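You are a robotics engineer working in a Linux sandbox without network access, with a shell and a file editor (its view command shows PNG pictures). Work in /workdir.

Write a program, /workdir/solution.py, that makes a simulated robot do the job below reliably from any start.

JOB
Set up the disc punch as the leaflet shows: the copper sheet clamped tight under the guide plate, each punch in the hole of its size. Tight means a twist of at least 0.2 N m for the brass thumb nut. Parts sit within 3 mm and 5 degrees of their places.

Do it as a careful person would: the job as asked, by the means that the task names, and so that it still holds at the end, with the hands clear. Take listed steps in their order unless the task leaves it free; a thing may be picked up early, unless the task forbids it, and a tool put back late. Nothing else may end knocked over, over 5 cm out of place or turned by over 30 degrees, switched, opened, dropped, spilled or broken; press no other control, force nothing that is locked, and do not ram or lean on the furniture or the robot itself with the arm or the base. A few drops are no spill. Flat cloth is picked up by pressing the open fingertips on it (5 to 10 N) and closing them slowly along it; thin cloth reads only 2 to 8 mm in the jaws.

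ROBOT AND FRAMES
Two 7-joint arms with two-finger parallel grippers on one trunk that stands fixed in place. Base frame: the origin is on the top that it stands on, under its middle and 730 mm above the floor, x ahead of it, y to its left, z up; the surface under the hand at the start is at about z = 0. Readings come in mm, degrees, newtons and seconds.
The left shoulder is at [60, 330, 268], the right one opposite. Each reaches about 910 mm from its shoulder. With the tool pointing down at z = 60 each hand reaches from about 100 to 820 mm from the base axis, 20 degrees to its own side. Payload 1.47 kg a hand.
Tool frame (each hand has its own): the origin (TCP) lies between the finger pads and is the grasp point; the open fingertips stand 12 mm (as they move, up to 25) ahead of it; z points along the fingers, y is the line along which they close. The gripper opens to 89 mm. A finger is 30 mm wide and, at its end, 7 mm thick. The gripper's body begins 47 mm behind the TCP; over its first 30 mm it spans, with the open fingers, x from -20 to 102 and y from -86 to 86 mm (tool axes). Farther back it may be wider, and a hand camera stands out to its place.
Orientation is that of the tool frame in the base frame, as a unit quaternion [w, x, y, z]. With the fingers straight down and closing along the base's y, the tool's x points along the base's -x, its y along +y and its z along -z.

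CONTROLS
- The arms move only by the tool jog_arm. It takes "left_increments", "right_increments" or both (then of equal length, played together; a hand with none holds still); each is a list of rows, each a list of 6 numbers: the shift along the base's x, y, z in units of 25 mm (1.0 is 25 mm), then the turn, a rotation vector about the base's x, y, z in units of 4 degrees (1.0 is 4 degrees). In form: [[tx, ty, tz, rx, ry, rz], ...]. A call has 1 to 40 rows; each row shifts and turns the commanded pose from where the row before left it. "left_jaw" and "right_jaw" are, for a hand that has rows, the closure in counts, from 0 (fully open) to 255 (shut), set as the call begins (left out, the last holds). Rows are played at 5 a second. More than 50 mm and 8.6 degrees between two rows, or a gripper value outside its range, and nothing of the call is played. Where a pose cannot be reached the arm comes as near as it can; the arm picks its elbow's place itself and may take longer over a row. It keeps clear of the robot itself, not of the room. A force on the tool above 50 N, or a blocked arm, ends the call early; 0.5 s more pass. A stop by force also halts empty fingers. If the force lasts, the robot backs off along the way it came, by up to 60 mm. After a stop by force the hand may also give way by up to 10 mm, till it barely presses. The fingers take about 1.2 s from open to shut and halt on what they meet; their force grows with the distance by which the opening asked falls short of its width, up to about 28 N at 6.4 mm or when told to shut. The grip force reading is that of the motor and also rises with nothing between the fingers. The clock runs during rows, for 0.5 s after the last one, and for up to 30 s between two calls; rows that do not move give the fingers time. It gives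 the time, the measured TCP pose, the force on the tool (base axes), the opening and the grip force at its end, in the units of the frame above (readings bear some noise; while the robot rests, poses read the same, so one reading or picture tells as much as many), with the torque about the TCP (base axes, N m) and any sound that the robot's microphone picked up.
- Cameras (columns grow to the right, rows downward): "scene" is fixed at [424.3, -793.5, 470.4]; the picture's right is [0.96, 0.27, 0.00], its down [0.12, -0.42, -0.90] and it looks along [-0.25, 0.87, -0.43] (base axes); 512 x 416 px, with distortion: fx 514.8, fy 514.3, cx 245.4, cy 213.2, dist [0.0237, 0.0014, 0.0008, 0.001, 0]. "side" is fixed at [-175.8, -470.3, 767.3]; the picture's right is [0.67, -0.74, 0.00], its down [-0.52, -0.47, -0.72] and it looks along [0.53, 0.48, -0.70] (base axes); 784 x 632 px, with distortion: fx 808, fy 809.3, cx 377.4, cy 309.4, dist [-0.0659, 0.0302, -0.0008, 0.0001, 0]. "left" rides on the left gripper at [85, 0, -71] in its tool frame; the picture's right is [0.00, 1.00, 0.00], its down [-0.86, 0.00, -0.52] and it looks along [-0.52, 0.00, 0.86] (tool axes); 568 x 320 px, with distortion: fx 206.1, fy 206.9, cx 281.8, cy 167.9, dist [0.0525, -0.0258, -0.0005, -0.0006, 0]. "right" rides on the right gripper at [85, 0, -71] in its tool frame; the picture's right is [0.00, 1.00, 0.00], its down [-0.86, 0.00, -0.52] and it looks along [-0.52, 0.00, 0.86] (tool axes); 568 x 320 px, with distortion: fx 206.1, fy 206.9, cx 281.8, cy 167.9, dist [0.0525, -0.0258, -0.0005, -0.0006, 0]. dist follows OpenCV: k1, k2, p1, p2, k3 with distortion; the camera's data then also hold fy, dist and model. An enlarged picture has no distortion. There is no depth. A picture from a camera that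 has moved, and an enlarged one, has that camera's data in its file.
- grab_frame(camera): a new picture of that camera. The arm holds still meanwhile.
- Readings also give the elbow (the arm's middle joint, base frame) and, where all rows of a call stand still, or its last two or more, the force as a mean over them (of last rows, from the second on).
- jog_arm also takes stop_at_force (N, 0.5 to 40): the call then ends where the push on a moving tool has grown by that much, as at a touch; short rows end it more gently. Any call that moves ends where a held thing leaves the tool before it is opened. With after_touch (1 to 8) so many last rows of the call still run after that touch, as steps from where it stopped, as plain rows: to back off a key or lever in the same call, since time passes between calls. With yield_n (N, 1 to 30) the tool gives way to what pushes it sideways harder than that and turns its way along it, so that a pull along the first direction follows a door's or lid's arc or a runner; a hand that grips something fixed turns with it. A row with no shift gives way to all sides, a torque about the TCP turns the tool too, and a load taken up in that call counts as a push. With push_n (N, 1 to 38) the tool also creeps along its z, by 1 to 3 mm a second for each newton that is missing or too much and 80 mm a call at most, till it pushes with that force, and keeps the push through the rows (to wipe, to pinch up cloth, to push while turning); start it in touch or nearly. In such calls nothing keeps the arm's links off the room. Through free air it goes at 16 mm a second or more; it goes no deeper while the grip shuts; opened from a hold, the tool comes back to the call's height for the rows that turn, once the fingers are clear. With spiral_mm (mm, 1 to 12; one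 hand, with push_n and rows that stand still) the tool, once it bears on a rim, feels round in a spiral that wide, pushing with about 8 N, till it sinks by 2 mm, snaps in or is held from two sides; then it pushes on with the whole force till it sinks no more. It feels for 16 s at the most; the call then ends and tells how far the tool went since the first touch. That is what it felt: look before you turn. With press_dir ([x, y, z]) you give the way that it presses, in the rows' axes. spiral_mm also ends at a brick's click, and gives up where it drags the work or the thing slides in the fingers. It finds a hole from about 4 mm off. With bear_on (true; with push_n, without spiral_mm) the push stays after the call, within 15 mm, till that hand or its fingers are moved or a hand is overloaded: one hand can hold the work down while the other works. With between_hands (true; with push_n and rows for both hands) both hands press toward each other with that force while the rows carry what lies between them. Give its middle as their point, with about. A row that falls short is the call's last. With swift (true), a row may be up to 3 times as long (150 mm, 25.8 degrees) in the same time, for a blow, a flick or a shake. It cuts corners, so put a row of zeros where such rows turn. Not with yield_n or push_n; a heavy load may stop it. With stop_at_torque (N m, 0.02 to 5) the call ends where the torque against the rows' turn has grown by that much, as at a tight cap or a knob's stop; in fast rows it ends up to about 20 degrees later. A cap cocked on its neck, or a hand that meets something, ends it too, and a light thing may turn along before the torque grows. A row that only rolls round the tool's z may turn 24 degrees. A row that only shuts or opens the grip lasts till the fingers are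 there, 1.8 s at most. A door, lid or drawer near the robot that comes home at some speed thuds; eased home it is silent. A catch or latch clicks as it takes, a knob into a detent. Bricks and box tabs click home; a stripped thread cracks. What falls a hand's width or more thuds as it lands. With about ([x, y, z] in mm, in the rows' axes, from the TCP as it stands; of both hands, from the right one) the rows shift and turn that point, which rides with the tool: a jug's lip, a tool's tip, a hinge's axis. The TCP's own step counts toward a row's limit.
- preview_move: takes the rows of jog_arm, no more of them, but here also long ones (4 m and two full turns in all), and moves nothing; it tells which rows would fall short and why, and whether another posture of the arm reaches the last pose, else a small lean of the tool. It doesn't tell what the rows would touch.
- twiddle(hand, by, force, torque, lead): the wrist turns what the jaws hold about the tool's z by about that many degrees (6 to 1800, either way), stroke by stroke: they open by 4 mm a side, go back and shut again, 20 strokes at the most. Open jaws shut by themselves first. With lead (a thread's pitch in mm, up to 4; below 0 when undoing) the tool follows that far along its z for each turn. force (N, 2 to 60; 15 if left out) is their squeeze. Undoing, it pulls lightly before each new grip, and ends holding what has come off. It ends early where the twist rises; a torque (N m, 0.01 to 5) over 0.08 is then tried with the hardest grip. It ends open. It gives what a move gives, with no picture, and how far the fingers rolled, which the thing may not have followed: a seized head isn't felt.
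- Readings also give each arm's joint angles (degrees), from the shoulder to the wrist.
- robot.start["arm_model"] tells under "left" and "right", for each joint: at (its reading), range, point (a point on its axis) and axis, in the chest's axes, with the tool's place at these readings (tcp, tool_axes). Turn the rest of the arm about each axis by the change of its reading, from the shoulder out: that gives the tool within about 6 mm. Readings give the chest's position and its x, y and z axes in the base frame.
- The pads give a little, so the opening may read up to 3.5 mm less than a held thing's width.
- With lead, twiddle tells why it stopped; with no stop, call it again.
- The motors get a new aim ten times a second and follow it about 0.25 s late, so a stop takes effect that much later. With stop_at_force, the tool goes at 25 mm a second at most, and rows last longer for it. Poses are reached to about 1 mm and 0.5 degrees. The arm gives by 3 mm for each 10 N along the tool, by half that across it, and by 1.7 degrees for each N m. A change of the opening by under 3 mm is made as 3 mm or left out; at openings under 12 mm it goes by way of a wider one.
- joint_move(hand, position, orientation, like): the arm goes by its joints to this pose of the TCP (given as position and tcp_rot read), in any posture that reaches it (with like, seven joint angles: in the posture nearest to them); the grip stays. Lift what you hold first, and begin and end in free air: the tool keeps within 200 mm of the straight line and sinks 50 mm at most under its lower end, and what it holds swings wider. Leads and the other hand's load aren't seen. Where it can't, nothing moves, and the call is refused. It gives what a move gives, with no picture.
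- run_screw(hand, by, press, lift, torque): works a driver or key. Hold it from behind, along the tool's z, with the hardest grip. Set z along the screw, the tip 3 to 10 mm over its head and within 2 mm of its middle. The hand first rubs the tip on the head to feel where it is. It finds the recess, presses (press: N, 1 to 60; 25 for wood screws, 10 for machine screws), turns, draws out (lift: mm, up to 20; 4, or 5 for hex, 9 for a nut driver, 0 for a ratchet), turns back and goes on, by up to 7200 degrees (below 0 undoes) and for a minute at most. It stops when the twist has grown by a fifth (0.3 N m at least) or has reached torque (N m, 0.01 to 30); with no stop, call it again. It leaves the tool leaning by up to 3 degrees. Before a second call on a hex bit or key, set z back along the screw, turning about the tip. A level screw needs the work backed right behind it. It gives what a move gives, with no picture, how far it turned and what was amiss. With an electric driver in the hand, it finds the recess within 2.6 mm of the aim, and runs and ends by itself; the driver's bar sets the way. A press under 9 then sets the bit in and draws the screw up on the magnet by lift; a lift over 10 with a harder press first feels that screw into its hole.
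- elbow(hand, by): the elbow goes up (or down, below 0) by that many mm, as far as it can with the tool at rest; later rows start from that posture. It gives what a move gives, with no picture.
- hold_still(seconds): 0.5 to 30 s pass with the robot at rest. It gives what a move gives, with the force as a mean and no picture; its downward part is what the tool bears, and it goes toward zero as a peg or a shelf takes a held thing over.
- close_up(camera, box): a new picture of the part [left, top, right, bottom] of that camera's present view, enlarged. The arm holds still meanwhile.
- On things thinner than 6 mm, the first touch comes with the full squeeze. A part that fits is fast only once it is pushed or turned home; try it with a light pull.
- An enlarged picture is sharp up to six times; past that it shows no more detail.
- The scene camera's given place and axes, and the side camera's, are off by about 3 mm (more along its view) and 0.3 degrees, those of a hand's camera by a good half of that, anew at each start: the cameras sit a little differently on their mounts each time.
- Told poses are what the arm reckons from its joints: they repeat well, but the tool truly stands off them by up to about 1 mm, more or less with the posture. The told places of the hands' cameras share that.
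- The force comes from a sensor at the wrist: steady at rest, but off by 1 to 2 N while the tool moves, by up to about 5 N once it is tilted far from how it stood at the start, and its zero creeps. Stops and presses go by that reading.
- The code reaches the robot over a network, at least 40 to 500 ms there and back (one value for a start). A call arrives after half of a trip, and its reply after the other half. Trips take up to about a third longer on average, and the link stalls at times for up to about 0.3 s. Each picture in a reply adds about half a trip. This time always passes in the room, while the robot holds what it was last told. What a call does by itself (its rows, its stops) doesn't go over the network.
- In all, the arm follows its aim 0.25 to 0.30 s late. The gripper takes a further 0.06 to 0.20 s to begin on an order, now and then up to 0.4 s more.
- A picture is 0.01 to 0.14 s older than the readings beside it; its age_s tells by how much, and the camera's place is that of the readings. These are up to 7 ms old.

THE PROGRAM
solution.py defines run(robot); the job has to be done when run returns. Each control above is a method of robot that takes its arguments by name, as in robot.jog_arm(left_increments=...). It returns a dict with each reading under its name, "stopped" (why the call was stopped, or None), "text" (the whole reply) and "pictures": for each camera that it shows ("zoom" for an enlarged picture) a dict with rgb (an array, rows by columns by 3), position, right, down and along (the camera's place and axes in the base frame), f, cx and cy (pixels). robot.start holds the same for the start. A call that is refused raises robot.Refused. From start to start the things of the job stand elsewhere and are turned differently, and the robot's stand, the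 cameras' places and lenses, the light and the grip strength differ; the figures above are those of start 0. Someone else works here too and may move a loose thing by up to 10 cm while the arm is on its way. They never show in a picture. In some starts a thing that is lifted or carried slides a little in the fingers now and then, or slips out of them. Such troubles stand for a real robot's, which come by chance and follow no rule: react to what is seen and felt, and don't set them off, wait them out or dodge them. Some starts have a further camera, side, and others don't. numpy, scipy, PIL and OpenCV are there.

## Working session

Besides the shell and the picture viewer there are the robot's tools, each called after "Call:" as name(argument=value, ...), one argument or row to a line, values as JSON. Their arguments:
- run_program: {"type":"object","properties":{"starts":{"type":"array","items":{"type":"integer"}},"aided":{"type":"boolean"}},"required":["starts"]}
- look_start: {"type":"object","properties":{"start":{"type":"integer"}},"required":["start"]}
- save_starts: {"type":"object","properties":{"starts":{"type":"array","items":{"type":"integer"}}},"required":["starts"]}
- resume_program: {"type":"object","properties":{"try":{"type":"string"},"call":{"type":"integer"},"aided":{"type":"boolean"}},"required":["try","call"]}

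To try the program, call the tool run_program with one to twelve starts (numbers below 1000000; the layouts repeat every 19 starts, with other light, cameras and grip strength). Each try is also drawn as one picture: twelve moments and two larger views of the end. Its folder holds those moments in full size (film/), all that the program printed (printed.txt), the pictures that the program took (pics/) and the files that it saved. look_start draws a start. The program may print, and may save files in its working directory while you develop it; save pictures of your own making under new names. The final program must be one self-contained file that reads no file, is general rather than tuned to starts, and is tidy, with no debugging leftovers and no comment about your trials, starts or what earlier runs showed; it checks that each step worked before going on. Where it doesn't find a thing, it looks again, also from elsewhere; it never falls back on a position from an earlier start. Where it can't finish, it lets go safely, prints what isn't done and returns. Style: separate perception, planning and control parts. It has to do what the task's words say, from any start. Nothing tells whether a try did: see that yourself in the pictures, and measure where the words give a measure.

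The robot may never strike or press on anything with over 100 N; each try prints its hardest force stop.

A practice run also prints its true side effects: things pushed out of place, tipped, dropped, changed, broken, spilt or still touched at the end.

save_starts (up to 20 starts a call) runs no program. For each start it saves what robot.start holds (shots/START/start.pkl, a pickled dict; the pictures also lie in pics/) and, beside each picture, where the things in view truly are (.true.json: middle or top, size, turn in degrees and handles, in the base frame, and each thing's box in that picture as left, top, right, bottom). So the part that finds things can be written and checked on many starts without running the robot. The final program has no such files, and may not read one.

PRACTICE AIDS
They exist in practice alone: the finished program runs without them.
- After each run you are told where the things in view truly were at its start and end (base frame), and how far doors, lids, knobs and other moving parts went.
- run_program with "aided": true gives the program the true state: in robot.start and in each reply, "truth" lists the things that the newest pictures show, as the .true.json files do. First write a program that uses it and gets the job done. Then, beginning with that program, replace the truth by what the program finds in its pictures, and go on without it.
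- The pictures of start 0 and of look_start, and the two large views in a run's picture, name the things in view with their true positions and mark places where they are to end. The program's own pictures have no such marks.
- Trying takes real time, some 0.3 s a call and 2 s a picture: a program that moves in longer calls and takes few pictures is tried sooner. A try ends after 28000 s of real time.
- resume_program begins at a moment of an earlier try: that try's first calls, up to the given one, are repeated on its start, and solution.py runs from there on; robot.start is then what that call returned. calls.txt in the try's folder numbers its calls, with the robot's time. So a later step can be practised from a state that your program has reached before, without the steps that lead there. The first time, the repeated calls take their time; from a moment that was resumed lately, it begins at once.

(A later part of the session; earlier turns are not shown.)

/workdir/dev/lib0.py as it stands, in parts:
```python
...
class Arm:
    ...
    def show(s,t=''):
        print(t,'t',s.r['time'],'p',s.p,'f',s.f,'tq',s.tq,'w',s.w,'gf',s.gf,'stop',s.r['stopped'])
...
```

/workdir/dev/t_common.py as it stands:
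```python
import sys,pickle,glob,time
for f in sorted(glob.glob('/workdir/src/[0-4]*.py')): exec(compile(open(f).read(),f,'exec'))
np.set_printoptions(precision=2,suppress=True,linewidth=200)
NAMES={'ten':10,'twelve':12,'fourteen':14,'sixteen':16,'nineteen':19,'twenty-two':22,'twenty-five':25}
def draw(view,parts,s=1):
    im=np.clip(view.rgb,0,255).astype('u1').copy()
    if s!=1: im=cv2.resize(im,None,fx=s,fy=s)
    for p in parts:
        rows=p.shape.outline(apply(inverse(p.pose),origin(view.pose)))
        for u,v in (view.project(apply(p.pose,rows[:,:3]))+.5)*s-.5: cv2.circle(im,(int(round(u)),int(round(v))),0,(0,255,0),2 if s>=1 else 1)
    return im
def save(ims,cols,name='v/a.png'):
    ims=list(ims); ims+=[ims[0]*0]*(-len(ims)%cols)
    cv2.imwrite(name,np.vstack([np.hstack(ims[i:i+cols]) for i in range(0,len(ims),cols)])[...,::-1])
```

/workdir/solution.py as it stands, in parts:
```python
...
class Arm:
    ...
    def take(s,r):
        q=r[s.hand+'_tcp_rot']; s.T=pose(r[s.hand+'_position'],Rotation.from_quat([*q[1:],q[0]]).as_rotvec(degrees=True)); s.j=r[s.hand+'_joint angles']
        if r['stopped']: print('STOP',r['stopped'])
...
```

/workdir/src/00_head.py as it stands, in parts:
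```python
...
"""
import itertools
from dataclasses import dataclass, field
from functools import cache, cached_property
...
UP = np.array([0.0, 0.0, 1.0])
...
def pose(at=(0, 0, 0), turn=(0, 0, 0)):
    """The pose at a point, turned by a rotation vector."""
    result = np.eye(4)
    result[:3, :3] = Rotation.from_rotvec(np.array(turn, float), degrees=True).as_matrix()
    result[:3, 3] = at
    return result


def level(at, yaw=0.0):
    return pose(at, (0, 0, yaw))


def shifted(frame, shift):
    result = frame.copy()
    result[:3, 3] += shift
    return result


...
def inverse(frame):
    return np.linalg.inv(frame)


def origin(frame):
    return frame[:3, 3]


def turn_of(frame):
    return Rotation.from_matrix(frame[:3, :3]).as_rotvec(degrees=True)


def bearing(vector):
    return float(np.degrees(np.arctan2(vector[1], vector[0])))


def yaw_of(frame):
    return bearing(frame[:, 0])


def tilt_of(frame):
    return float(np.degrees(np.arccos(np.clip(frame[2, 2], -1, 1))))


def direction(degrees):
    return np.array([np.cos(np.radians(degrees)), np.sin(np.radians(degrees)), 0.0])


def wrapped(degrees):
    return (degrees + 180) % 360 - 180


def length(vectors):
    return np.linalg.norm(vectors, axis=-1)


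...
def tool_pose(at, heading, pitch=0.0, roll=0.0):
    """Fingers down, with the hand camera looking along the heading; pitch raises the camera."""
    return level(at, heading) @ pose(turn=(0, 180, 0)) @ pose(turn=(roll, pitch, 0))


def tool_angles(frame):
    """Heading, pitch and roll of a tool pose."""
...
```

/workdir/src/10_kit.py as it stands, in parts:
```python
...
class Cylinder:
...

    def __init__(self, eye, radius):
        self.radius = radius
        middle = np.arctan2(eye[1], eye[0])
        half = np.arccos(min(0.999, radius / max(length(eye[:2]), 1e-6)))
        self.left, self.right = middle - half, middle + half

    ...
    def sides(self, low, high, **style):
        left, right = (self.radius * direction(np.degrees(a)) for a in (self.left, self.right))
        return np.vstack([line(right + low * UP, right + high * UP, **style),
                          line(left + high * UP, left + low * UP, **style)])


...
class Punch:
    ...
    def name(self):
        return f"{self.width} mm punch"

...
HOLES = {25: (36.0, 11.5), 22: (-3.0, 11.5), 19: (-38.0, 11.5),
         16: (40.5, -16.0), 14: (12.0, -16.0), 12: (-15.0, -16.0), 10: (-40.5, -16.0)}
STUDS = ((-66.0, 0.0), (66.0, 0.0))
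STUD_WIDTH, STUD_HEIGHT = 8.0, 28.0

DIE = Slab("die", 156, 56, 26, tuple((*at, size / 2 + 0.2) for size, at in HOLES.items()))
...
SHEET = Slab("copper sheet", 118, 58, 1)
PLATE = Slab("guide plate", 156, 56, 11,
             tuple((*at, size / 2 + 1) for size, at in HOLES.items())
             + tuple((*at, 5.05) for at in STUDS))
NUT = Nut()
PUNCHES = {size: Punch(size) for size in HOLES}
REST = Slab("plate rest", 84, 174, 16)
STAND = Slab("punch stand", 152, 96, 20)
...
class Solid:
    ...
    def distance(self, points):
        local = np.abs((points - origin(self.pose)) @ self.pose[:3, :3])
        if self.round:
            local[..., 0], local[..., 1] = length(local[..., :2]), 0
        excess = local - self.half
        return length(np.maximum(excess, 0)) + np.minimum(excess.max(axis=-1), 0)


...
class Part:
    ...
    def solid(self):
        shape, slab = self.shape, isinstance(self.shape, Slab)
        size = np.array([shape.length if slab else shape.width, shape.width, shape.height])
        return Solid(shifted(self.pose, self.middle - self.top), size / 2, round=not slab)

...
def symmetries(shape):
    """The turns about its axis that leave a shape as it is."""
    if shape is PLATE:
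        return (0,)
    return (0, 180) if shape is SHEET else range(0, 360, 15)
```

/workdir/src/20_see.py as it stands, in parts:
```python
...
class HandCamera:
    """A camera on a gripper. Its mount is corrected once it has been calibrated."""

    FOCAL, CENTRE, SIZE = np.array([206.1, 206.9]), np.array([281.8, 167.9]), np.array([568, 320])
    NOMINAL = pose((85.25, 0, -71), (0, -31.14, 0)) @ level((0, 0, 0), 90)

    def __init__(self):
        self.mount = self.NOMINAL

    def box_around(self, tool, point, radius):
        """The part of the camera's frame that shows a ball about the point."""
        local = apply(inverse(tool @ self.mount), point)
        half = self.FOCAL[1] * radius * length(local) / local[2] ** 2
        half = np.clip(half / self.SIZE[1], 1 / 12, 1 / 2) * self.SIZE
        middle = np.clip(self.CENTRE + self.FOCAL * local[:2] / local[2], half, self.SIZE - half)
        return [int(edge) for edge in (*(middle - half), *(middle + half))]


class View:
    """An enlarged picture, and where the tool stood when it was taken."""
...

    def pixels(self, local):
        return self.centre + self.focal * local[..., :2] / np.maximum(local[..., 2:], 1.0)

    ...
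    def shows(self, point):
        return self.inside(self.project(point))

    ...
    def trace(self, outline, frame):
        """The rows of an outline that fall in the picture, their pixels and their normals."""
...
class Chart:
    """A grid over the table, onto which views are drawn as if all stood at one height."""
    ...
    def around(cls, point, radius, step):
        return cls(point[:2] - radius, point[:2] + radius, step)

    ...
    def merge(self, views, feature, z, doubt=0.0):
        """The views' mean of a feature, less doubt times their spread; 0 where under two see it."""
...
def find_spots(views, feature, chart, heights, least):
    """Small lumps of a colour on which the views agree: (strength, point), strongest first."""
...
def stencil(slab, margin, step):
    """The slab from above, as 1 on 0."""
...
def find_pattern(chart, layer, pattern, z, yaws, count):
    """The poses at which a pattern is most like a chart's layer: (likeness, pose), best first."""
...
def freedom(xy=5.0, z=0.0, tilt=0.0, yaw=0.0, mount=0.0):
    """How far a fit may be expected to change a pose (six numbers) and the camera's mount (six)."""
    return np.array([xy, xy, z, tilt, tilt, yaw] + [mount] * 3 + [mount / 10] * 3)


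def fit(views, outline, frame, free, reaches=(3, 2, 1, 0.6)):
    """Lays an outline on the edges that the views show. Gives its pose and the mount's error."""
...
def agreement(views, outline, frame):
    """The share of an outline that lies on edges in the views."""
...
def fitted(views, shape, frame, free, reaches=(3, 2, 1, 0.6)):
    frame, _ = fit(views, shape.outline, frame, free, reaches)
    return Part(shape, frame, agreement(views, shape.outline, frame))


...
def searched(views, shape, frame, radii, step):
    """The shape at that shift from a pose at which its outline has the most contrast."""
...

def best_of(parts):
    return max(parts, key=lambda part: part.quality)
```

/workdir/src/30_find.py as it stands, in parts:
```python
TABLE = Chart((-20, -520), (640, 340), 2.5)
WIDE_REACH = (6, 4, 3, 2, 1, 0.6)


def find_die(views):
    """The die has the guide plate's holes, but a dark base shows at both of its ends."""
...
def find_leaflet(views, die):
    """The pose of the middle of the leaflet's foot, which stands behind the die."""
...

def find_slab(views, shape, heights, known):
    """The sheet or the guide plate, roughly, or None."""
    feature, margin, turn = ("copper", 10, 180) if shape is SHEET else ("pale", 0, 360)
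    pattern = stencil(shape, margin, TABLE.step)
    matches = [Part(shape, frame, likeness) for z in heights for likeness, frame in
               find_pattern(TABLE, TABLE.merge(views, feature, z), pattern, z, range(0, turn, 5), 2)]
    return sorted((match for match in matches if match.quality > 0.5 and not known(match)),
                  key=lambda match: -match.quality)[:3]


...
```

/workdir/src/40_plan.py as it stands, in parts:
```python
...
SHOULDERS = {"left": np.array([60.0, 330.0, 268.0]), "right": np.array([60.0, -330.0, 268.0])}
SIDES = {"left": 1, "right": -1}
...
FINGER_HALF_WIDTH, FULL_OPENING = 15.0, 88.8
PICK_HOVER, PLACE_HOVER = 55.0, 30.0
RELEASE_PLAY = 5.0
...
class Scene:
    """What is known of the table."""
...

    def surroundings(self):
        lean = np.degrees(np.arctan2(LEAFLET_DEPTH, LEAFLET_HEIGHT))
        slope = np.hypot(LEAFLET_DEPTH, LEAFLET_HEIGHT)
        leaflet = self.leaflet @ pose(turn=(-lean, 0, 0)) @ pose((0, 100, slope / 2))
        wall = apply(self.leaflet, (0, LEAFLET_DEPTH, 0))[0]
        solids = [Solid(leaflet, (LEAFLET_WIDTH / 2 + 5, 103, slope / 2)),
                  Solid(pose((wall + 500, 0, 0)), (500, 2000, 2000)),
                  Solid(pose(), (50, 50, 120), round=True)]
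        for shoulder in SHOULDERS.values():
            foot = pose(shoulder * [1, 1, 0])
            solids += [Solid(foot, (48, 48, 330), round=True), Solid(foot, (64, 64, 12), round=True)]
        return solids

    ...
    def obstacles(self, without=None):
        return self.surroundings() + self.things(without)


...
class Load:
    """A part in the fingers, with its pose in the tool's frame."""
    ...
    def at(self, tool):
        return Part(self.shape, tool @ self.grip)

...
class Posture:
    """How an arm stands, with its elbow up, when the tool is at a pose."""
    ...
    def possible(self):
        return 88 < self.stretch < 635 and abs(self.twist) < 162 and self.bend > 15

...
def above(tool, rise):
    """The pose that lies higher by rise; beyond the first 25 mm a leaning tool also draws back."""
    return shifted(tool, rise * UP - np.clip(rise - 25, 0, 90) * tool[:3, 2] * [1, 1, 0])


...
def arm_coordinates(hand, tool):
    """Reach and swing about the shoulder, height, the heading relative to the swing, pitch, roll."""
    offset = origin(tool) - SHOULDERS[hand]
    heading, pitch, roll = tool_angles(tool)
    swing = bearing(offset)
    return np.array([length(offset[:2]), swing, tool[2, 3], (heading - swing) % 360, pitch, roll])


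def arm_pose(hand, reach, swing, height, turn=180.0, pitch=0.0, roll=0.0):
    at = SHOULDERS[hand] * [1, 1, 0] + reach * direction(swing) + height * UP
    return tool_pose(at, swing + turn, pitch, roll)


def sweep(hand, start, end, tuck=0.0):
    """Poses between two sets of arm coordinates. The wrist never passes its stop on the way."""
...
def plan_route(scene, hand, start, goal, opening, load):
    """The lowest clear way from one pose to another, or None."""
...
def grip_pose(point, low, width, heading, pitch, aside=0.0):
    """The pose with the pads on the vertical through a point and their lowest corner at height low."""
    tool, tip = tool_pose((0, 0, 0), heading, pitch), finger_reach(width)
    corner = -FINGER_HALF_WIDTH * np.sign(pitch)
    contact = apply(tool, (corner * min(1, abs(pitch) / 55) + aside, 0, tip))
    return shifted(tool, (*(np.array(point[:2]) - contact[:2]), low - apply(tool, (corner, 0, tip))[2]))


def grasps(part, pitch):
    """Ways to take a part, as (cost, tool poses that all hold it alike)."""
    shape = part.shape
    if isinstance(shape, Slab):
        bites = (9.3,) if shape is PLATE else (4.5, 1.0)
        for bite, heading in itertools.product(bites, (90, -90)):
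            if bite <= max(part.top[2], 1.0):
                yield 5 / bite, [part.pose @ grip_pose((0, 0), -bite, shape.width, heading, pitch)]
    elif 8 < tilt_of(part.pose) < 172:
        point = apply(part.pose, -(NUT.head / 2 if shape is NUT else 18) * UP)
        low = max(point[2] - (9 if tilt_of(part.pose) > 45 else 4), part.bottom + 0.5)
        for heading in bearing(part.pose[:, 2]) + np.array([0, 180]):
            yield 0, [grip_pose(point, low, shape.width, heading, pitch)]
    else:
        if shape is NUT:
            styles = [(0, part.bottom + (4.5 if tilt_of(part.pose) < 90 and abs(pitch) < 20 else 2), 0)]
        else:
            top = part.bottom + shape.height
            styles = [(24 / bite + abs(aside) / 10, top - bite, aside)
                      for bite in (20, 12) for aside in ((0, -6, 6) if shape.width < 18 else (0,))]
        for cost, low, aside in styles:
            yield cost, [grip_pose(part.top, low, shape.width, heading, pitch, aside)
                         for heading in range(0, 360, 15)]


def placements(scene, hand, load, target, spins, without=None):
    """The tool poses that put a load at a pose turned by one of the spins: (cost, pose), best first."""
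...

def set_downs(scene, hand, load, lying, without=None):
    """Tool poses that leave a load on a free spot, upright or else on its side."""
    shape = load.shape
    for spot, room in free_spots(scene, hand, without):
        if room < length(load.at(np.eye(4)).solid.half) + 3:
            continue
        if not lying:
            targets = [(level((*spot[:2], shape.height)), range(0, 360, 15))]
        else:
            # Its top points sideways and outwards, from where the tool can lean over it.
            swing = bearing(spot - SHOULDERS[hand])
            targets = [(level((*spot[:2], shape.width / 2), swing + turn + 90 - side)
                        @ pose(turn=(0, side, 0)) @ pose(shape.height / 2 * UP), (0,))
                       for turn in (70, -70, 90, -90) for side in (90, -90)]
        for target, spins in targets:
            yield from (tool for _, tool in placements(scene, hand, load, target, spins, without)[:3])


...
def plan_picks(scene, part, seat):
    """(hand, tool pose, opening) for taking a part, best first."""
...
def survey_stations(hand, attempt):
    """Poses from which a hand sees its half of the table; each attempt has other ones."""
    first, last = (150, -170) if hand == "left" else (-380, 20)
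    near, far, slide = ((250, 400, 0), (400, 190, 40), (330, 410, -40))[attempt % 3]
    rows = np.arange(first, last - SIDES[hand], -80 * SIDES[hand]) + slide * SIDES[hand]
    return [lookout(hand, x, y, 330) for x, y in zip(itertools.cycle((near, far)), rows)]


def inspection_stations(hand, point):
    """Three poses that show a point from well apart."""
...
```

```bash
cd /workdir; sed -i 's/return 88 < self.stretch/return 95 < self.stretch/; s/((0, -6, 6) if/((0, -7, 7) if/' src/40_plan.py
python - <<'E'
s=open('src/30_find.py').read()
s=s[:s.index("def find_slab")]+'''def slab_guesses(views, shape, heights):
    """Rough poses at which the sheet or the guide plate may lie, likeliest first."""
    feature, margin, turn = ("copper", 10, 180) if shape is SHEET else ("pale", 0, 360)
    pattern = stencil(shape, margin, TABLE.step)
    guesses = [Part(shape, frame, likeness) for z in heights for likeness, frame in
               find_pattern(TABLE, TABLE.merge(views, feature, z), pattern, z, range(0, turn, 5), 2)]
    return ranked(guess for guess in guesses if guess.quality > 0.5)


def lump(shape):
    """The colour that marks a round part, and how far under its top the middle of that lies."""
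    return ("brass", 4.0) if shape is NUT else ("black", Punch.cap / 2)


def kin(shape):
    return PUNCHES.values() if isinstance(shape, Punch) else (shape,)


def round_guesses(views, shape, heights, chart=TABLE):
    colour, depth = lump(shape)
    return [Part(shape, level(spot + depth * UP), strength)
            for strength, spot in find_spots(views, colour, chart, heights, 0.17)]


def identify_upright(views, guess, radii=(9, 9, 0)):
    """The upright part, of the guess's kind but of any size, that fits best near the guess."""
    views = [view for view in views if view.shows(guess.top)]
    rough = ranked(searched(views, shape, guess.pose, radii, 1.5) for shape in kin(guess.shape))
    return best_of(fitted(views, part.shape, part.pose, freedom(z=3)) for part in rough[:3])


def attitudes(tilts):
    """Turns that tip an upright part by these angles, to all sides."""
    for tilt in tilts:
        count = max(1, round(20 * np.sin(np.radians(tilt))))
        yield from (pose(turn=tilt * direction(360 * k / count)) for k in range(count))


def identify_fallen(views, guess):
    """The round part, in any attitude, that fits best near the guess."""
    chart = Chart.around(guess.top, 42, 1.5)
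    spots = round_guesses(views, guess.shape, np.arange(2, guess.top[2] + 30, 3.0), chart)
    spot = min(spots or [guess], key=lambda near: length(near.top - guess.top) / 100 - near.quality)
    depth = lump(guess.shape)[1] * UP
    tilts = (0, 25, 50, 70, 90, 115, 150, 180) if guess.shape is NUT else (0, 18, 36, 54, 72, 90, 108)
    rough = ranked(searched(views, guess.shape, pose(spot.top - depth) @ turn @ pose(depth), (4, 4, 6), 2)
                   for turn in attitudes(tilts))
    free = freedom(z=4, tilt=12, yaw=12)
    best = best_of(fitted(views, part.shape, part.pose, free, (3, 3, 2, 1.5, 1, 0.6)) for part in rough[:14])
    return best_of(fitted(views, shape, best.pose, free) for shape in kin(guess.shape))


def identify_slab(views, guess):
    free = freedom(z=8, tilt=8, yaw=5)
    flat = fitted(views, guess.shape, guess.pose, free, WIDE_REACH)
    if flat.quality > 0.75:
        return flat
    rough = ranked(searched(views, guess.shape, guess.pose @ turn, (9, 9, 12), 3)
                   for turn in attitudes((0, 12, 24, 36)))
    return best_of([flat] + [fitted(views, part.shape, part.pose, free, WIDE_REACH) for part in rough[:8]])


def identify(views, guess):
    """The part that close views show at a guess, or None."""
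    if isinstance(guess.shape, Slab):
        part = identify_slab(views, guess)
    else:
        part = identify_upright(views, Part(guess.shape, level(guess.top)), (6, 6, 3))
        if part.quality < SURE + 0.1 or abs(part.bottom - 2.5) > 5:
            part = best_of([part, identify_fallen(views, guess)])
    if tilt_of(part.pose) < (2 if isinstance(part.shape, Slab) else 7):
        upright = level(part.top, yaw_of(part.pose))
        part = fitted(views, part.shape, upright, freedom(z=2, yaw=1), (1.5, 1, 0.6))
    return part if part.quality > SURE else None


def follow_up(view, part):
    """The part as one close view shows it, if it is still about where it was."""
    start = searched([view], part.shape, part.pose, (4, 4, 0), 1.0).pose
    return fitted([view], part.shape, start, freedom(xy=2, z=0.5, yaw=2), (1.5, 1, 0.6))


def grip_seen(view, shape, grip):
    """A held part's pose in the tool's frame. It can only have slid and turned between the pads."""
    views = [view.from_tool()]
    free = np.array([3, 0.3, 3, 0, 5, 0] + [0] * 6)
    kept = fitted(views, shape, grip, free * [0.3, 1, 0.2, 0, 0, 0, *[0] * 6], (1.2, 0.8, 0.5))
    pads = pose(20 * UP)
    rough = [searched(views, shape, pads @ pose(turn=(0, turn, 0)) @ inverse(pads) @ grip, (8, 0, 10), 1.0)
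             for turn in range(-24, 25, 4)]
    slid = best_of(fitted(views, shape, part.pose, free, (1.5, 1, 0.6)) for part in ranked(rough)[:6])
    return slid if slid.quality > kept.quality + 0.08 else kept


'''
s=s.replace("WIDE_REACH = (6, 4, 3, 2, 1, 0.6)\n","WIDE_REACH = (6, 4, 3, 2, 1, 0.6)\nSURE = 0.48  # the share of its outline that must show for a part to count as found\n")
open('src/30_find.py','w').write(s)
s=open('src/20_see.py').read()
s=s.replace('''def best_of(parts):
    return max(parts, key=lambda part: part.quality)
''','''def ranked(parts):
    return sorted(parts, key=lambda part: -part.quality)


def best_of(parts):
    return ranked(parts)[0]
''').replace('''    def pixels(self, local):''','''    def from_tool(self):
        """The same view with the tool's frame in place of the base frame."""
        view = copy.copy(self)
        view.tool = np.eye(4)
        return view

    def pixels(self, local):''')
open('src/20_see.py','w').write(s)
s=open('src/00_head.py').read().replace("import itertools\n","import copy\nimport itertools\nfrom collections import Counter\n")
open('src/00_head.py','w').write(s)
E
cat > src/50_arm.py <<'E'
# ======================================================================================
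# Control
# ======================================================================================


class Setback(Exception):
    """A step didn't work; a new look at the table and another go may mend it."""


class Unfinished(Exception):
    """The job can't be carried on."""


class Arm:
    """One arm with its gripper and camera."""

    def __init__(self, robot, hand):
        self.robot, self.hand = robot, hand
        self.camera = HandCamera()
        self.load, self.least_opening = None, 0.0
        self.park = arm_pose(hand, 300, 50 * SIDES[hand], 350)
        self.read(robot.start)

    def read(self, reply):
        """Takes in the readings of a reply and gives the reason for its stop, if any."""
        w, x, y, z = reply[f"{self.hand}_tcp_rot"]
        turn = Rotation.from_quat([x, y, z, w]).as_rotvec(degrees=True)
        self.tool = pose(reply[f"{self.hand}_position"], turn)
        self.opening = reply[f"{self.hand}_gripper_width"]
        self.twist = SIDES[self.hand] * reply[f"{self.hand}_joint angles"][6]
        self.elbow = np.array(reply[f"{self.hand}_elbow"])
        stop = reply["stopped"] or ""
        if self.load and ("left the tool" in stop or self.opening < self.least_opening):
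            name, self.load = self.load.shape.name, None
            raise Setback(f"the {name} left the fingers")
        return stop

    def rows(self, poses, step=np.inf, turn=np.inf):
        rows = []
        for start, end in zip([self.tool, *poses], poses):
            shift, spin = origin(end) - origin(start), turn_of(end @ inverse(start))
            count = int(max(length(shift) / step, length(spin) / turn)) + 1
            rows += [(np.r_[shift / 25, spin / 4] / count).tolist()] * count
        return rows

    def jog(self, poses, step=30.0, rest=0, opening=None, **options):
        """Moves through poses, then rests for so many rows. Gives the reason for a stop, if any."""
        if opening is not None:
            options[f"{self.hand}_jaw"] = int(np.clip(round(255 * (1 - opening / FULL_OPENING)), 0, 255))
        rows = self.rows(poses, step, 8.0) + [[0.0] * 6] * rest
        for first in range(0, len(rows), 40):
            options[f"{self.hand}_increments"] = rows[first:first + 40]
            stop = self.read(self.robot.jog_arm(**options))
            if stop:
                return stop
        return ""

    def move(self, poses, **options):
        stop = self.jog(poses, **options)
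        if stop or length(origin(self.tool) - origin(poses[-1])) > 6:
            raise Setback(f"the {self.hand} hand didn't get where it should: {stop or 'it fell short'}")

    def reaches(self, poses):
        rows = self.rows(poses[-3::-4][::-1] + poses[-2:])
        return "fall short" not in self.robot.preview_move(**{f"{self.hand}_increments": rows})["text"]

    def settle(self, goal):
        """Creeps up on a pose as closely as the motors allow."""
        for _ in range(4):
            self.move([goal], step=8, rest=1)
            if length((origin(self.tool) - origin(goal))[:2]) < 0.3:
                return

    def touch(self, goal, force, step=1.2):
        """Goes slowly to a pose, or as far as the first touch. Tells whether it touched."""
        return bool(self.jog([goal], step=step, stop_at_force=force))

    def rise(self, height, step=12.0):
        self.move([above(self.tool, min(height, 25)), above(self.tool, height)], step=step)

    def set_opening(self, opening):
        self.jog([], rest=2 + int(abs(opening - self.opening) / 14), opening=opening)

    def grip(self, load):
        """Closes the fingers: on the thin sheet only lightly, on all else with full force."""
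        width = load.shape.width
        self.set_opening(width - 2.4 if load.shape is SHEET else 0)
        if not -1.7 < self.opening - width < 1.2:
            found = self.opening
            self.set_opening(max(found, width) + RELEASE_PLAY)
            raise Setback(f"the fingers closed to {found:.1f} mm, which isn't the {load.shape.name}")
        self.load, self.least_opening = load, width - (2.0 if load.shape is SHEET else 4.0)

    def release(self):
        opening, self.load = self.load.shape.width + RELEASE_PLAY, None
        self.jog([], rest=4, opening=opening)

    def screw(self, **limit):
        """Turns the nut between the fingers clockwise. Gives the reason for a stop, if any."""
        return self.read(self.robot.twiddle(hand=self.hand, by=1800, lead=THREAD_LEAD, **limit))

    def unwind(self):
        """Brings the wrist to the middle of its range."""
        self.move([self.tool @ level((0, 0, 0), turn) for turn in np.linspace(0, self.twist, 4)[1:]])

    def stand_by(self):
        """From wherever it starts, draws in above the table and then swings to its parking pose."""
        start = arm_coordinates(self.hand, self.tool)
        start[3] += 360 * round((180 + self.twist - start[3]) / 360)
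        end = arm_coordinates(self.hand, self.park)
        drawn_in = np.array([end[0], start[1], end[2], start[3], 0, 0])
        self.move(sweep(self.hand, start, drawn_in) + sweep(self.hand, drawn_in, end), opening=FULL_OPENING)
        self.square_up()

    def square_up(self):
        """At the parking pose, takes the posture with the elbow straight up."""
        x, y, z, w = Rotation.from_matrix(self.park[:3, :3]).as_quat().tolist()
        self.read(self.robot.joint_move(hand=self.hand, position=origin(self.park).tolist(),
                                        orientation=[w, x, y, z], like=[-50, -30, 0, 125, 0, 85, 0]))

    def raise_elbow(self):
        sag = Posture(self.hand, self.tool).elbow[2] - self.elbow[2]
        if sag > 30:
            self.read(self.robot.elbow(hand=self.hand, by=float(sag)))

    def view(self, box):
        picture = self.robot.close_up(camera=self.hand, box=box)["pictures"]["zoom"]
        tool = self.tool.copy()
        axes = np.array([picture["right"], picture["down"], picture["along"]]).T
        tool[:3, :3] = axes @ HandCamera.NOMINAL[:3, :3].T
        return View(picture, self.camera, tool)

    def look(self, point, radius):
        return self.view(self.camera.box_around(self.tool, point, radius))

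    def look_over_table(self):
        """From a lookout, the strip of the table that the fingers don't hide."""
        middle = HandCamera.CENTRE[0] + 0.6 * SIDES[self.hand] * (self.tool[0, 3] - 300)
        return self.view([int(middle) - 178, 0, int(middle) + 178, 200])


E
sed -i 's/^STUD_WIDTH, STUD_HEIGHT = 8.0, 28.0/STUD_WIDTH, STUD_HEIGHT, THREAD_LEAD = 8.0, 28.0, 1.25/' src/10_kit.py
cat > src/60_job.py <<'E'
@dataclass(frozen=True)
class Step:
    """A part, and where the middle of its top comes when it is put on, in the die's frame."""

    shape: object
    place: tuple


CLAMPED = SHEET.height + PLATE.height
NUT_TRAVEL = 7.5
STEPS = (Step(SHEET, (0, 0, SHEET.height)),
         Step(PLATE, (0, 0, CLAMPED)),
         *(Step(NUT, (*at, CLAMPED + NUT.height + NUT_TRAVEL)) for at in STUDS),
         *(Step(PUNCHES[size], (*at, CLAMPED - PLATE.height + Punch.height)) for size, at in HOLES.items()))
NUT_STEPS = tuple(step for step in STEPS if step.shape is NUT)
TIGHTENING_TORQUES = (0.3, 0.27, 0.24)
SETBACKS_ALLOWED = 14


def field_of_view(shape):
    return shape.length / 2 + 20 if isinstance(shape, Slab) else shape.height / 2 + 28


class Job:
    def __init__(self, robot):
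        self.arms = {hand: Arm(robot, hand) for hand in SHOULDERS}
        self.arm = self.arms["left"]
        self.scene = None
        self.die_seen_by = {}
        self.done = {}
        self.tight = False
        self.scenery = []

    # ---- Getting about

    def use(self, hand):
        """Makes a hand the working one; the other waits at its parking pose."""
        if hand != self.arm.hand:
            self.withdraw()
            self.arm = self.arms[hand]

    def withdraw(self):
        if length(origin(self.arm.tool) - origin(self.arm.park)) > 20:
            if not self.travel(self.arm.park):
                raise Unfinished(f"the {self.arm.hand} arm finds no way out")
            self.arm.square_up()

    def travel(self, goal, then=(), opening=None):
        """Goes to a pose if that, and the poses to come after it, can be reached."""
        arm = self.arm
        arm.raise_elbow()
        if self.scene:
            widest = max(arm.opening, opening or 0)
            route = plan_route(self.scene, arm.hand, arm.tool, goal, widest, arm.load)
        else:
            route = sweep(arm.hand, arm_coordinates(arm.hand, arm.tool), arm_coordinates(arm.hand, goal))
        if not route or not arm.reaches([*route, *then]):
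            return False
        arm.move(route, rest=1, opening=opening)
        return True

    def both_hands(self):
        for hand in sorted(self.arms, key=lambda hand: hand != self.arm.hand):
            self.use(hand)
            yield hand

    # ---- Looking

    def survey(self, attempt):
        return [self.arm.look_over_table() for hand in self.both_hands()
                for station in survey_stations(hand, attempt)
                if self.travel(station, opening=FULL_OPENING)]

    def get_bearings(self):
        for arm in self.arms.values():
            arm.stand_by()
        for attempt in range(3):
            views = self.survey(attempt)
            die = find_die(views)
            leaflet = find_leaflet(views, die) if die else None
            if leaflet is not None:
                break
        else:
            raise Unfinished("the die and its leaflet can't be found")
        self.scene = Scene(die, leaflet)
        for _ in self.both_hands():
            self.calibrate()
        self.count_parts(views)

    def calibrate(self):
        """Finds the die, and how the hand's camera truly sits, from views on three sides."""
        arm, die, views = self.arm, self.scene.die, []
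        swing = bearing(die.top - SHOULDERS[arm.hand])
        for turn in sorted((60, 180, 300), key=lambda turn: abs(turn - 180 - 3 * arm.twist)):
            if self.travel(tool_pose(die.top + 25 * direction(swing + turn) + 125 * UP, swing + turn)):
                views.append(arm.look(die.top, 80))
        start = np.mean([searched([view], DIE, die.pose, (9, 9, 0), 1.5).pose for view in views], axis=0)
        frame, error = fit(views, DIE.outline, start, freedom(yaw=2, mount=2), (7, *WIDE_REACH))
        arm.camera.mount = arm.camera.mount @ error
        if len(views) < 2 or agreement(views, DIE.outline, frame) < 0.6:
            raise Unfinished(f"the {arm.hand} camera doesn't show the die clearly")
        self.die_seen_by[arm.hand] = die.pose = frame

    def inspect(self, guess):
        """Looks closely at a guess from three sides. Gives the part that is there, or None."""
        if abs(guess.top[1] + 70) > 110:
            self.use("left" if guess.top[1] > 0 else "right")
        radius = field_of_view(guess.shape) + 10
        views = [self.arm.look(guess.top, radius) for station in inspection_stations(self.arm.hand, guess.top)
                 if self.travel(station, opening=FULL_OPENING)]
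        return identify(views, guess) if len(views) > 1 else None

    def missing(self):
        wanted = Counter(step.shape for step in STEPS if step not in self.done)
        return wanted - Counter(part.shape for part in self.scene.loose)

    def is_new(self, part):
        """Whether a find is neither part of the surroundings nor something known already."""
        known = [self.scene.die, *self.scene.loose, *self.scene.fitted]
        if isinstance(part.shape, Slab):
            twins = [other for other in known if other.shape in (part.shape, DIE if part.shape is PLATE else None)]
            taken = any(length(other.top - part.top) < 7 for other in twins)
        else:
            taken = any(other.solid.distance(part.top) < 3 for other in known if other.shape in kin(part.shape))
        return not taken and all(solid.distance(part.top) > 6 for solid in self.scene.surroundings())

    def count_parts(self, views):
        """Lists the loose parts that a survey shows, and looks closer for those that it lacks."""
        scene = self.scene
        scene.loose = []
        for shape in (SHEET, PLATE):
            if shape in self.missing():
                guesses = slab_guesses(views, shape, [REST.height + shape.height])
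                scene.loose += [guess for guess in guesses if guess.quality > 0.8 and self.is_new(guess)][:1]
        for shape, heights in ((NUT, [13]), (PUNCHES[16], [53, 58])):
            guesses = [guess for guess in round_guesses(views, shape, heights) if self.is_new(guess)]
            for part in ranked(identify_upright(views, guess) for guess in guesses[:45]):
                if part.quality > SURE and part.shape in self.missing() and self.is_new(part):
                    scene.loose.append(part)
        scene.note_holders()
        for shape in list(self.missing()):
            for guess in itertools.islice(filter(self.is_new, self.suspects(views, shape)), 5):
                if shape not in self.missing():
                    break
                part = self.inspect(guess)
                if part and self.is_new(part):
                    scene.loose.append(part)
                else:
                    self.scenery.append(guess.top)
        if not self.missing() and not self.scenery:
            self.scenery = [guess.top for shape in (NUT, PUNCHES[16])
                            for guess in self.suspects(views, shape) if self.is_new(guess)]

    def suspects(self, views, shape):
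        """Places where a part may lie that has fallen: those that are new and in the open first."""
        if isinstance(shape, Slab):
            return slab_guesses(views, shape, shape.height + np.arange(0, 50, 9))
        solids = self.scene.obstacles()

        def doubt(guess):
            old = any(length((guess.top - spot) * [1, 1, 0.4]) < 12 for spot in self.scenery)
            buried = min(solid.distance(guess.top - lump(shape)[1] * UP) for solid in solids) < 2
            far = max(0, length(guess.top - self.scene.die.top) - 250)
            return 0.4 * old + 0.2 * buried + far / 600 - guess.quality

        return sorted(round_guesses(views, shape, np.arange(3, 100, 5.0)), key=doubt)

    def locate(self, shape, look_afresh):
        """The loose part of a shape, as it lies now."""
        for attempt in range(0 if look_afresh else -1, 3):
            if attempt >= 0:
                self.count_parts(self.survey(attempt))
            guesses = [part for part in self.scene.loose if part.shape == shape]
            if guesses:
                guess = min(guesses, key=lambda part: length(part.top - self.scene.die.top))
                part = self.inspect(guess)
                self.scene.loose.remove(guess)
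                if part:
                    self.scene.loose.append(part)
                    if part.shape == shape:
                        return part
        raise Unfinished(f"the {shape.name} can't be found")

    # ---- Handling

    def seat(self, step):
        return self.die_seen_by[self.arm.hand] @ pose(step.place)

    def is_seated(self, part, step):
        offset = inverse(self.seat(step)) @ part.pose
        turned = min(abs(wrapped(yaw_of(offset) - spin)) for spin in symmetries(part.shape))
        sunk = NUT_TRAVEL if part.shape is NUT else 0
        return (length(origin(offset)[:2]) < 2.2 and -2.5 - sunk < offset[2, 3] < 2.5
                and tilt_of(offset) < 4 and (turned < 3 or not isinstance(part.shape, Slab)))

    def pick(self, part, step):
        for hand, grasp, opening in itertools.islice(plan_picks(self.scene, part, self.seat(step)), 60):
            self.use(hand)
            if self.travel(above(grasp, PICK_HOVER), [above(grasp, 25), grasp], opening):
                break
        else:
            raise Unfinished(f"neither hand can get at the {part.shape.name}")
        arm = self.arm
        seen = follow_up(arm.look(part.middle, field_of_view(part.shape) - 12), part)
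        if seen.quality < SURE - 0.08:
            raise Setback(f"the {part.shape.name} is no longer where it was")
        if isinstance(part.shape, Slab) or tilt_of(part.pose) > 45:
            grasp = seen.pose @ inverse(part.pose) @ grasp
        else:
            grasp = shifted(grasp, seen.top - part.top)
        arm.settle(shifted(grasp, 28 * UP))
        arm.touch(grasp, force=4, step=2.5)
        if arm.tool[2, 3] > grasp[2, 3] + 3:
            raise Setback(f"the fingers met something on their way round the {part.shape.name}")
        arm.grip(Load.taken(seen, arm.tool))
        self.scene.loose.remove(part)
        arm.rise(PLACE_HOVER, step=8)

    def check_grip(self):
        """Sees how the load lies in the fingers now. Tells whether it has slid."""
        arm, load = self.arm, self.arm.load
        view = arm.look(load.at(arm.tool).middle, field_of_view(load.shape) - 14)
        seen = grip_seen(view, load.shape, load.grip)
        change, load.grip = inverse(load.grip) @ seen.pose, shifted(seen.pose, (0, -seen.pose[1, 3], 0))
        return length(origin(change)) > 2.5 or length(turn_of(change)) > 2

    def bring(self, choices):
        """Carries the load over the first tool pose in reach. Gives that pose, or None."""
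        arm = self.arm
        for _ in range(4):
            for tool in itertools.islice(choices(), 12):
                rise = PLACE_HOVER + (10 if isinstance(arm.load.shape, Slab) else 0)
                if self.travel(shifted(tool, rise * UP), [tool]):
                    break
            else:
                return None
            target = tool @ arm.load.grip
            if not self.check_grip():
                break
        return target @ inverse(arm.load.grip)

    def set_down(self):
        """Leaves the load on a free spot of the table, upright if the grip allows it."""
        arm = self.arm
        tool = self.bring(lambda: itertools.chain(*(
            itertools.islice(set_downs(self.scene, arm.hand, arm.load, lying), 6) for lying in (False, True))))
        if tool is None:
            raise Unfinished(f"there is no room to put the {arm.load.shape.name} down")
        arm.move([shifted(tool, 12 * UP)], step=8)
        arm.touch(shifted(tool, -8 * UP), force=3)
        self.scene.loose.append(arm.load.at(arm.tool))
        arm.release()
        arm.rise(PICK_HOVER)

    def lower_into_seat(self, tool):
        """Lowers the load to a tool pose, feeling for the hole or stud. Tells whether it got there."""
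        arm, shape = self.arm, self.arm.load.shape
        entry = STUD_HEIGHT if isinstance(shape, Slab) else PLATE.height
        arm.settle(shifted(tool, (entry + 6) * UP))
        arm.touch(shifted(arm.tool, (tool[2, 3] - arm.tool[2, 3] - 4) * UP), force=3 if shape is SHEET else 7)
        for _ in range(2):
            if arm.tool[2, 3] - tool[2, 3] < (5 if shape is SHEET else 2.2):
                return True
            if shape is not SHEET:
                arm.jog([], rest=3, push_n=10, spiral_mm=4, press_dir=[0, 0, -1])
        return arm.tool[2, 3] - tool[2, 3] < entry - 5

    def put_on(self, step):
        """Puts the load in its place. Tells whether this grip allowed it."""
        arm = self.arm

        def choices():
            return (tool for _, tool in
                    placements(self.scene, arm.hand, arm.load, self.seat(step), symmetries(step.shape)))

        for _ in range(3):
            tool = self.bring(choices)
            if tool is None:
                return False
            if self.lower_into_seat(tool):
                arm.release()
                arm.rise(PICK_HOVER)
                return True
            arm.move([shifted(arm.tool, 20 * UP)], step=5)
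        return False

    def look_at_seat(self, step, expected):
        """The part as it sits near an expected pose, or None if it isn't properly in its place."""
        guess = Part(step.shape, expected)
        view = self.arm.look(guess.middle, field_of_view(step.shape) - 12)
        part = fitted([view], step.shape, expected, freedom(xy=1, z=2, yaw=2), (2.5, 2, 1, 0.6))
        return part if part.quality > 0.3 and self.is_seated(part, step) else None

    def install(self, step, look_afresh):
        for _ in range(6):
            part = self.locate(step.shape, look_afresh)
            look_afresh = False
            if self.is_seated(part, step):
                self.scene.loose.remove(part)
                break
            self.pick(part, step)
            if self.put_on(step):
                part = self.look_at_seat(step, self.seat(step))
                if not part:
                    raise Setback(f"the {step.shape.name} doesn't show in its place")
                break
            self.set_down()
        else:
            raise Setback(f"no grip on the {step.shape.name} lets it be put in its place")
        self.done[step] = part
        self.scene.fitted.append(part)

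    # ---- The nuts

    def turn_nut(self, step, **limit):
        """Turns a nut till the twist rises. Gives the reason for the stop and the nut's height."""
        arm, nut = self.arm, self.done[step]
        top = np.r_[origin(self.seat(step))[:2], nut.top[2]]
        grasp = grip_pose(top, top[2] - 12.5, NUT.width, bearing(SHOULDERS[arm.hand] - top), 0)
        if not self.travel(above(grasp, 25), [grasp], NUT.width + 12):
            raise Setback("the nut on the stud is out of reach")
        arm.settle(above(grasp, 16))
        if arm.touch(shifted(arm.tool, -16 * UP), force=5, step=2.5):
            raise Setback("the fingers met something beside the nut")
        stop = next(filter(None, (arm.screw(**limit) for _ in range(1 if limit else 5))), "")
        arm.set_opening(NUT.width + 12)
        arm.rise(PICK_HOVER)
        arm.unwind()
        seen = self.look_at_seat(step, shifted(self.seat(step), -NUT_TRAVEL * UP))
        if seen:
            nut.pose = seen.pose
        return stop, bool(seen) and nut.top[2] < self.seat(step)[2, 3] - NUT_TRAVEL + 1.5

    def tighten(self):
        """Runs both nuts down onto the plate, then tightens them in turn and the first once more."""
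        for step in NUT_STEPS:
            if not any(self.turn_nut(step)[1] for _ in range(3)):
                raise Setback("a nut doesn't run down its stud")
        for step in (*NUT_STEPS, NUT_STEPS[0]):
            results = (self.turn_nut(step, torque=torque) for torque in TIGHTENING_TORQUES)
            if not any(down and "torque asked for" in stop for stop, down in results):
                raise Setback("a nut doesn't get tight")
        self.tight = True

    # ---- The whole job

    def work(self):
        self.get_bearings()
        for setbacks in range(SETBACKS_ALLOWED):
            try:
                look_afresh = setbacks > 0
                for step in STEPS:
                    if isinstance(step.shape, Punch) and not self.tight:
                        self.tighten()
                    if step not in self.done:
                        self.install(step, look_afresh)
                        look_afresh = False
                return
            except Setback as setback:
                print(f"Setback: {setback}.")
                self.free_hand()
        raise Unfinished("there were too many setbacks")

    def free_hand(self):
        self.arm.jog([above(self.arm.tool, 25), above(self.arm.tool, PICK_HOVER)], step=8)
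        if self.arm.load:
            self.set_down()

    def left_to_do(self):
        return ([f"put on the {step.shape.name}" for step in STEPS if step not in self.done]
                + ([] if self.tight else ["tighten the nuts"]))


def run(robot):
    job = Job(robot)
    try:
        job.work()
        job.withdraw()
        print("The disc punch is set up.")
    except (Setback, Unfinished, robot.Refused) as reason:
        print(f"Stopped, since {reason}. Not done: {', '.join(job.left_to_do())}.")
E
cat > dev/harness.py <<'E'


# ---------------- development harness ----------------
import pickle as _pk, time as _tm, traceback as _tb
np.set_printoptions(precision=1, suppress=True, linewidth=200)
_L = dict(t=0, truth=None, calls=0, views=[], events=[], job=None)
def _P(p): return 'None' if p is None else f"{p.shape.name} {p.top} yaw{yaw_of(p.pose):.1f} tilt{tilt_of(p.pose):.1f} q{p.quality:.2f}"
def _T(T): return f"{origin(T)} h{tool_angles(T)[0]:.0f} p{tool_angles(T)[1]:.0f}"
def _say(*a): print(f"[{_L['calls']}|{_L['t']:.0f}]", *a, flush=True)
def _truth(shape, near):
    key = {10:'ten m',12:'twelve',14:'fourteen',16:'sixteen',19:'nineteen',22:'twenty-two',25:'twenty-five'}.get(shape.width) if isinstance(shape,Punch) else shape.name
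    ts = [t for t in (_L['truth'] or []) if key in t['name']]
    return min(ts, key=lambda t: length(near - t['centre'])) if ts else None
def _err(p):
    t = p and _truth(p.shape, p.middle)
    return f"err{p.middle - t['centre']} ttilt{t.get('tilt',0)}" if t else ''
class _Robot:
    def __init__(s, r): s._r = r; s.start = r.start; s.Refused = r.Refused
    def __getattr__(s, n):
        f = getattr(s._r, n)
        def g(**k):
            r = f(**k); _L['calls'] += 1; _L['t'] = r.get('time', _L['t']); _L['truth'] = r.get('truth', _L['truth']); _L['last'] = r
            if n == 'preview_move' and 'fall short' in r['text']: _say('  preview', r['text'][r['text'].index('fall short'):][10:130])
            if n in ('twiddle','elbow') or 'spiral_mm' in k:
                h = _L['job'].arm.hand
                _say(' ', n, {a:b for a,b in k.items() if a in('torque','spiral_mm')}, r[h+'_position'], (r['stopped'] or '')[:90], r.get('fingers rolled',''), r.get(f'the {h} tool went since the first touch',''))
            snd = [l for l in r['text'].split('\n') if 'sound' in l or 'heard' in l]
            if snd: _say('  SOUND', snd)
            return r
        return g
def _wrap(owner, name, show):
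    f = owner[name] if isinstance(owner, dict) else getattr(owner, name)
    def g(*a, **k):
        r = f(*a, **k); m = show(r, *a, **k)
        if m: _say(name, m)
        return r
    owner.__setitem__(name, g) if isinstance(owner, dict) else setattr(owner, name, g)
def _keep(r, v, picture, camera, tool):
    v.n = len(_L['views']); _L['views'].append(dict(rgb=cv2.imencode('.png',picture['rgb'])[1], f=picture['f'], cx=picture['cx'], cy=picture['cy'], tool=tool, hand=_L['job'].arm.hand, truth=_L['truth'], call=_L['calls']))
def _ev(kind, views, shape, frame, r):
    _L['events'].append((kind, [v.n for v in views], shape.name, frame.copy(), r and (r.shape.name, r.pose.copy(), r.quality)))
    return f"#{len(_L['events'])-1} "
_G = globals()
_wrap(View, '__init__', _keep)
_wrap(_G, 'identify', lambda r, vs, g: _ev('identify', vs, g.shape, g.pose, r) + f"{g.top} -> {_P(r)} {_err(r)}")
_wrap(_G, 'follow_up', lambda r, v, p: _ev('follow', [v], p.shape, p.pose, r) + f"d{r.top - p.top} q{r.quality:.2f} {_err(r)}")
_wrap(_G, 'grip_seen', lambda r, v, s, g: _ev('grip', [v], s, g, r) + f"{origin(g)} d{r.top - origin(g)} turn{turn_of(r.pose @ inverse(g))[1]:.1f} q{r.quality:.2f} {_err(Part(s, v.tool @ r.pose))}")
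_wrap(Job, 'calibrate', lambda r, j: f"{j.arm.hand} {_P(j.scene.die)} mount{origin(j.arm.camera.mount) - origin(HandCamera.NOMINAL)}")
_wrap(Job, 'count_parts', lambda r, j, vs: _ev('survey', vs, DIE, j.scene.die.pose, None) + ' '.join(f"{p.shape.name[:5]}:{p.quality:.2f}" for p in j.scene.loose) + f" missing {[s.name for s in j.missing()]}")
class _V: n = property(lambda s: len(_L['views']) - 1)
_wrap(Job, 'look_at_seat', lambda r, j, s, e: _ev('seat', [_V()], s.shape, e, r) + (f"d{r.top - origin(e)} q{r.quality:.2f}" if r else 'NONE') + ' exp' + _err(Part(s.shape, e)))
_wrap(Arm, 'grip', lambda r, a, l, **k: f"{a.hand} {l.shape.name} {_T(a.tool)} w{a.opening} f{_L['last'][a.hand+'_grip_force']}")
_wrap(Job, 'lower_into_seat', lambda r, j, t: f"{r} {_T(j.arm.tool)} off{origin(j.arm.tool) - origin(t)}")
_wrap(Job, 'set_down', lambda r, j: _P(j.scene.loose[-1]))
_wrap(Job, '__init__', lambda r, j, robot: _L.update(job=j))
_run = run
def run(robot):
    try: _run(_Robot(robot))
    except Exception: _tb.print_exc()
    j = _L['job']
    _pk.dump(dict(views=_L['views'], events=_L['events'], mounts={h: a.camera.mount for h, a in j.arms.items()}, leaflet=j.scene and j.scene.leaflet), open('log.pkl', 'wb'))
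    print(f"cpu {_tm.process_time():.0f}s")
import builtins as _b
_out = open('trace.txt', 'w')
def print(*a, **k):
    _b.print(*a, file=_out, flush=True)
    if not k: _b.print(f"[{_L['calls']}]", *a)
E
cat > dev/build.sh <<'E'
cd /workdir; cat src/*.py "$@" > solution.py; python -m py_compile solution.py && wc -l solution.py
E
python - <<'E'
s=open('src/40_plan.py').read()
s=s.replace('''    def surroundings(self):''','''    def note_holders(self):
        """The rest and the stand are known by the parts that they hold."""
        slabs = [part for part in self.loose if isinstance(part.shape, Slab)]
        if len(slabs) == 2 and REST not in self.holders:
            middle = (slabs[0].top + slabs[1].top) / 2
            self.holders[REST] = Part(REST, level((*middle[:2], REST.height), yaw_of(slabs[1].pose)))
        row = sorted((part.top for part in self.loose if part.shape.width < 15), key=lambda top: -top[1])
        if len(row) == 3 and length(row[2] - row[0]) < 80:
            frame = level((*row[1][:2], STAND.height), bearing(row[2] - row[0]))
            self.holders[STAND] = Part(STAND, frame @ pose((-18, 24, 0)))

    def surroundings(self):''')
open('src/40_plan.py','w').write(s)
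E
sh dev/build.sh dev/harness.py
```

```text
1640 solution.py
```

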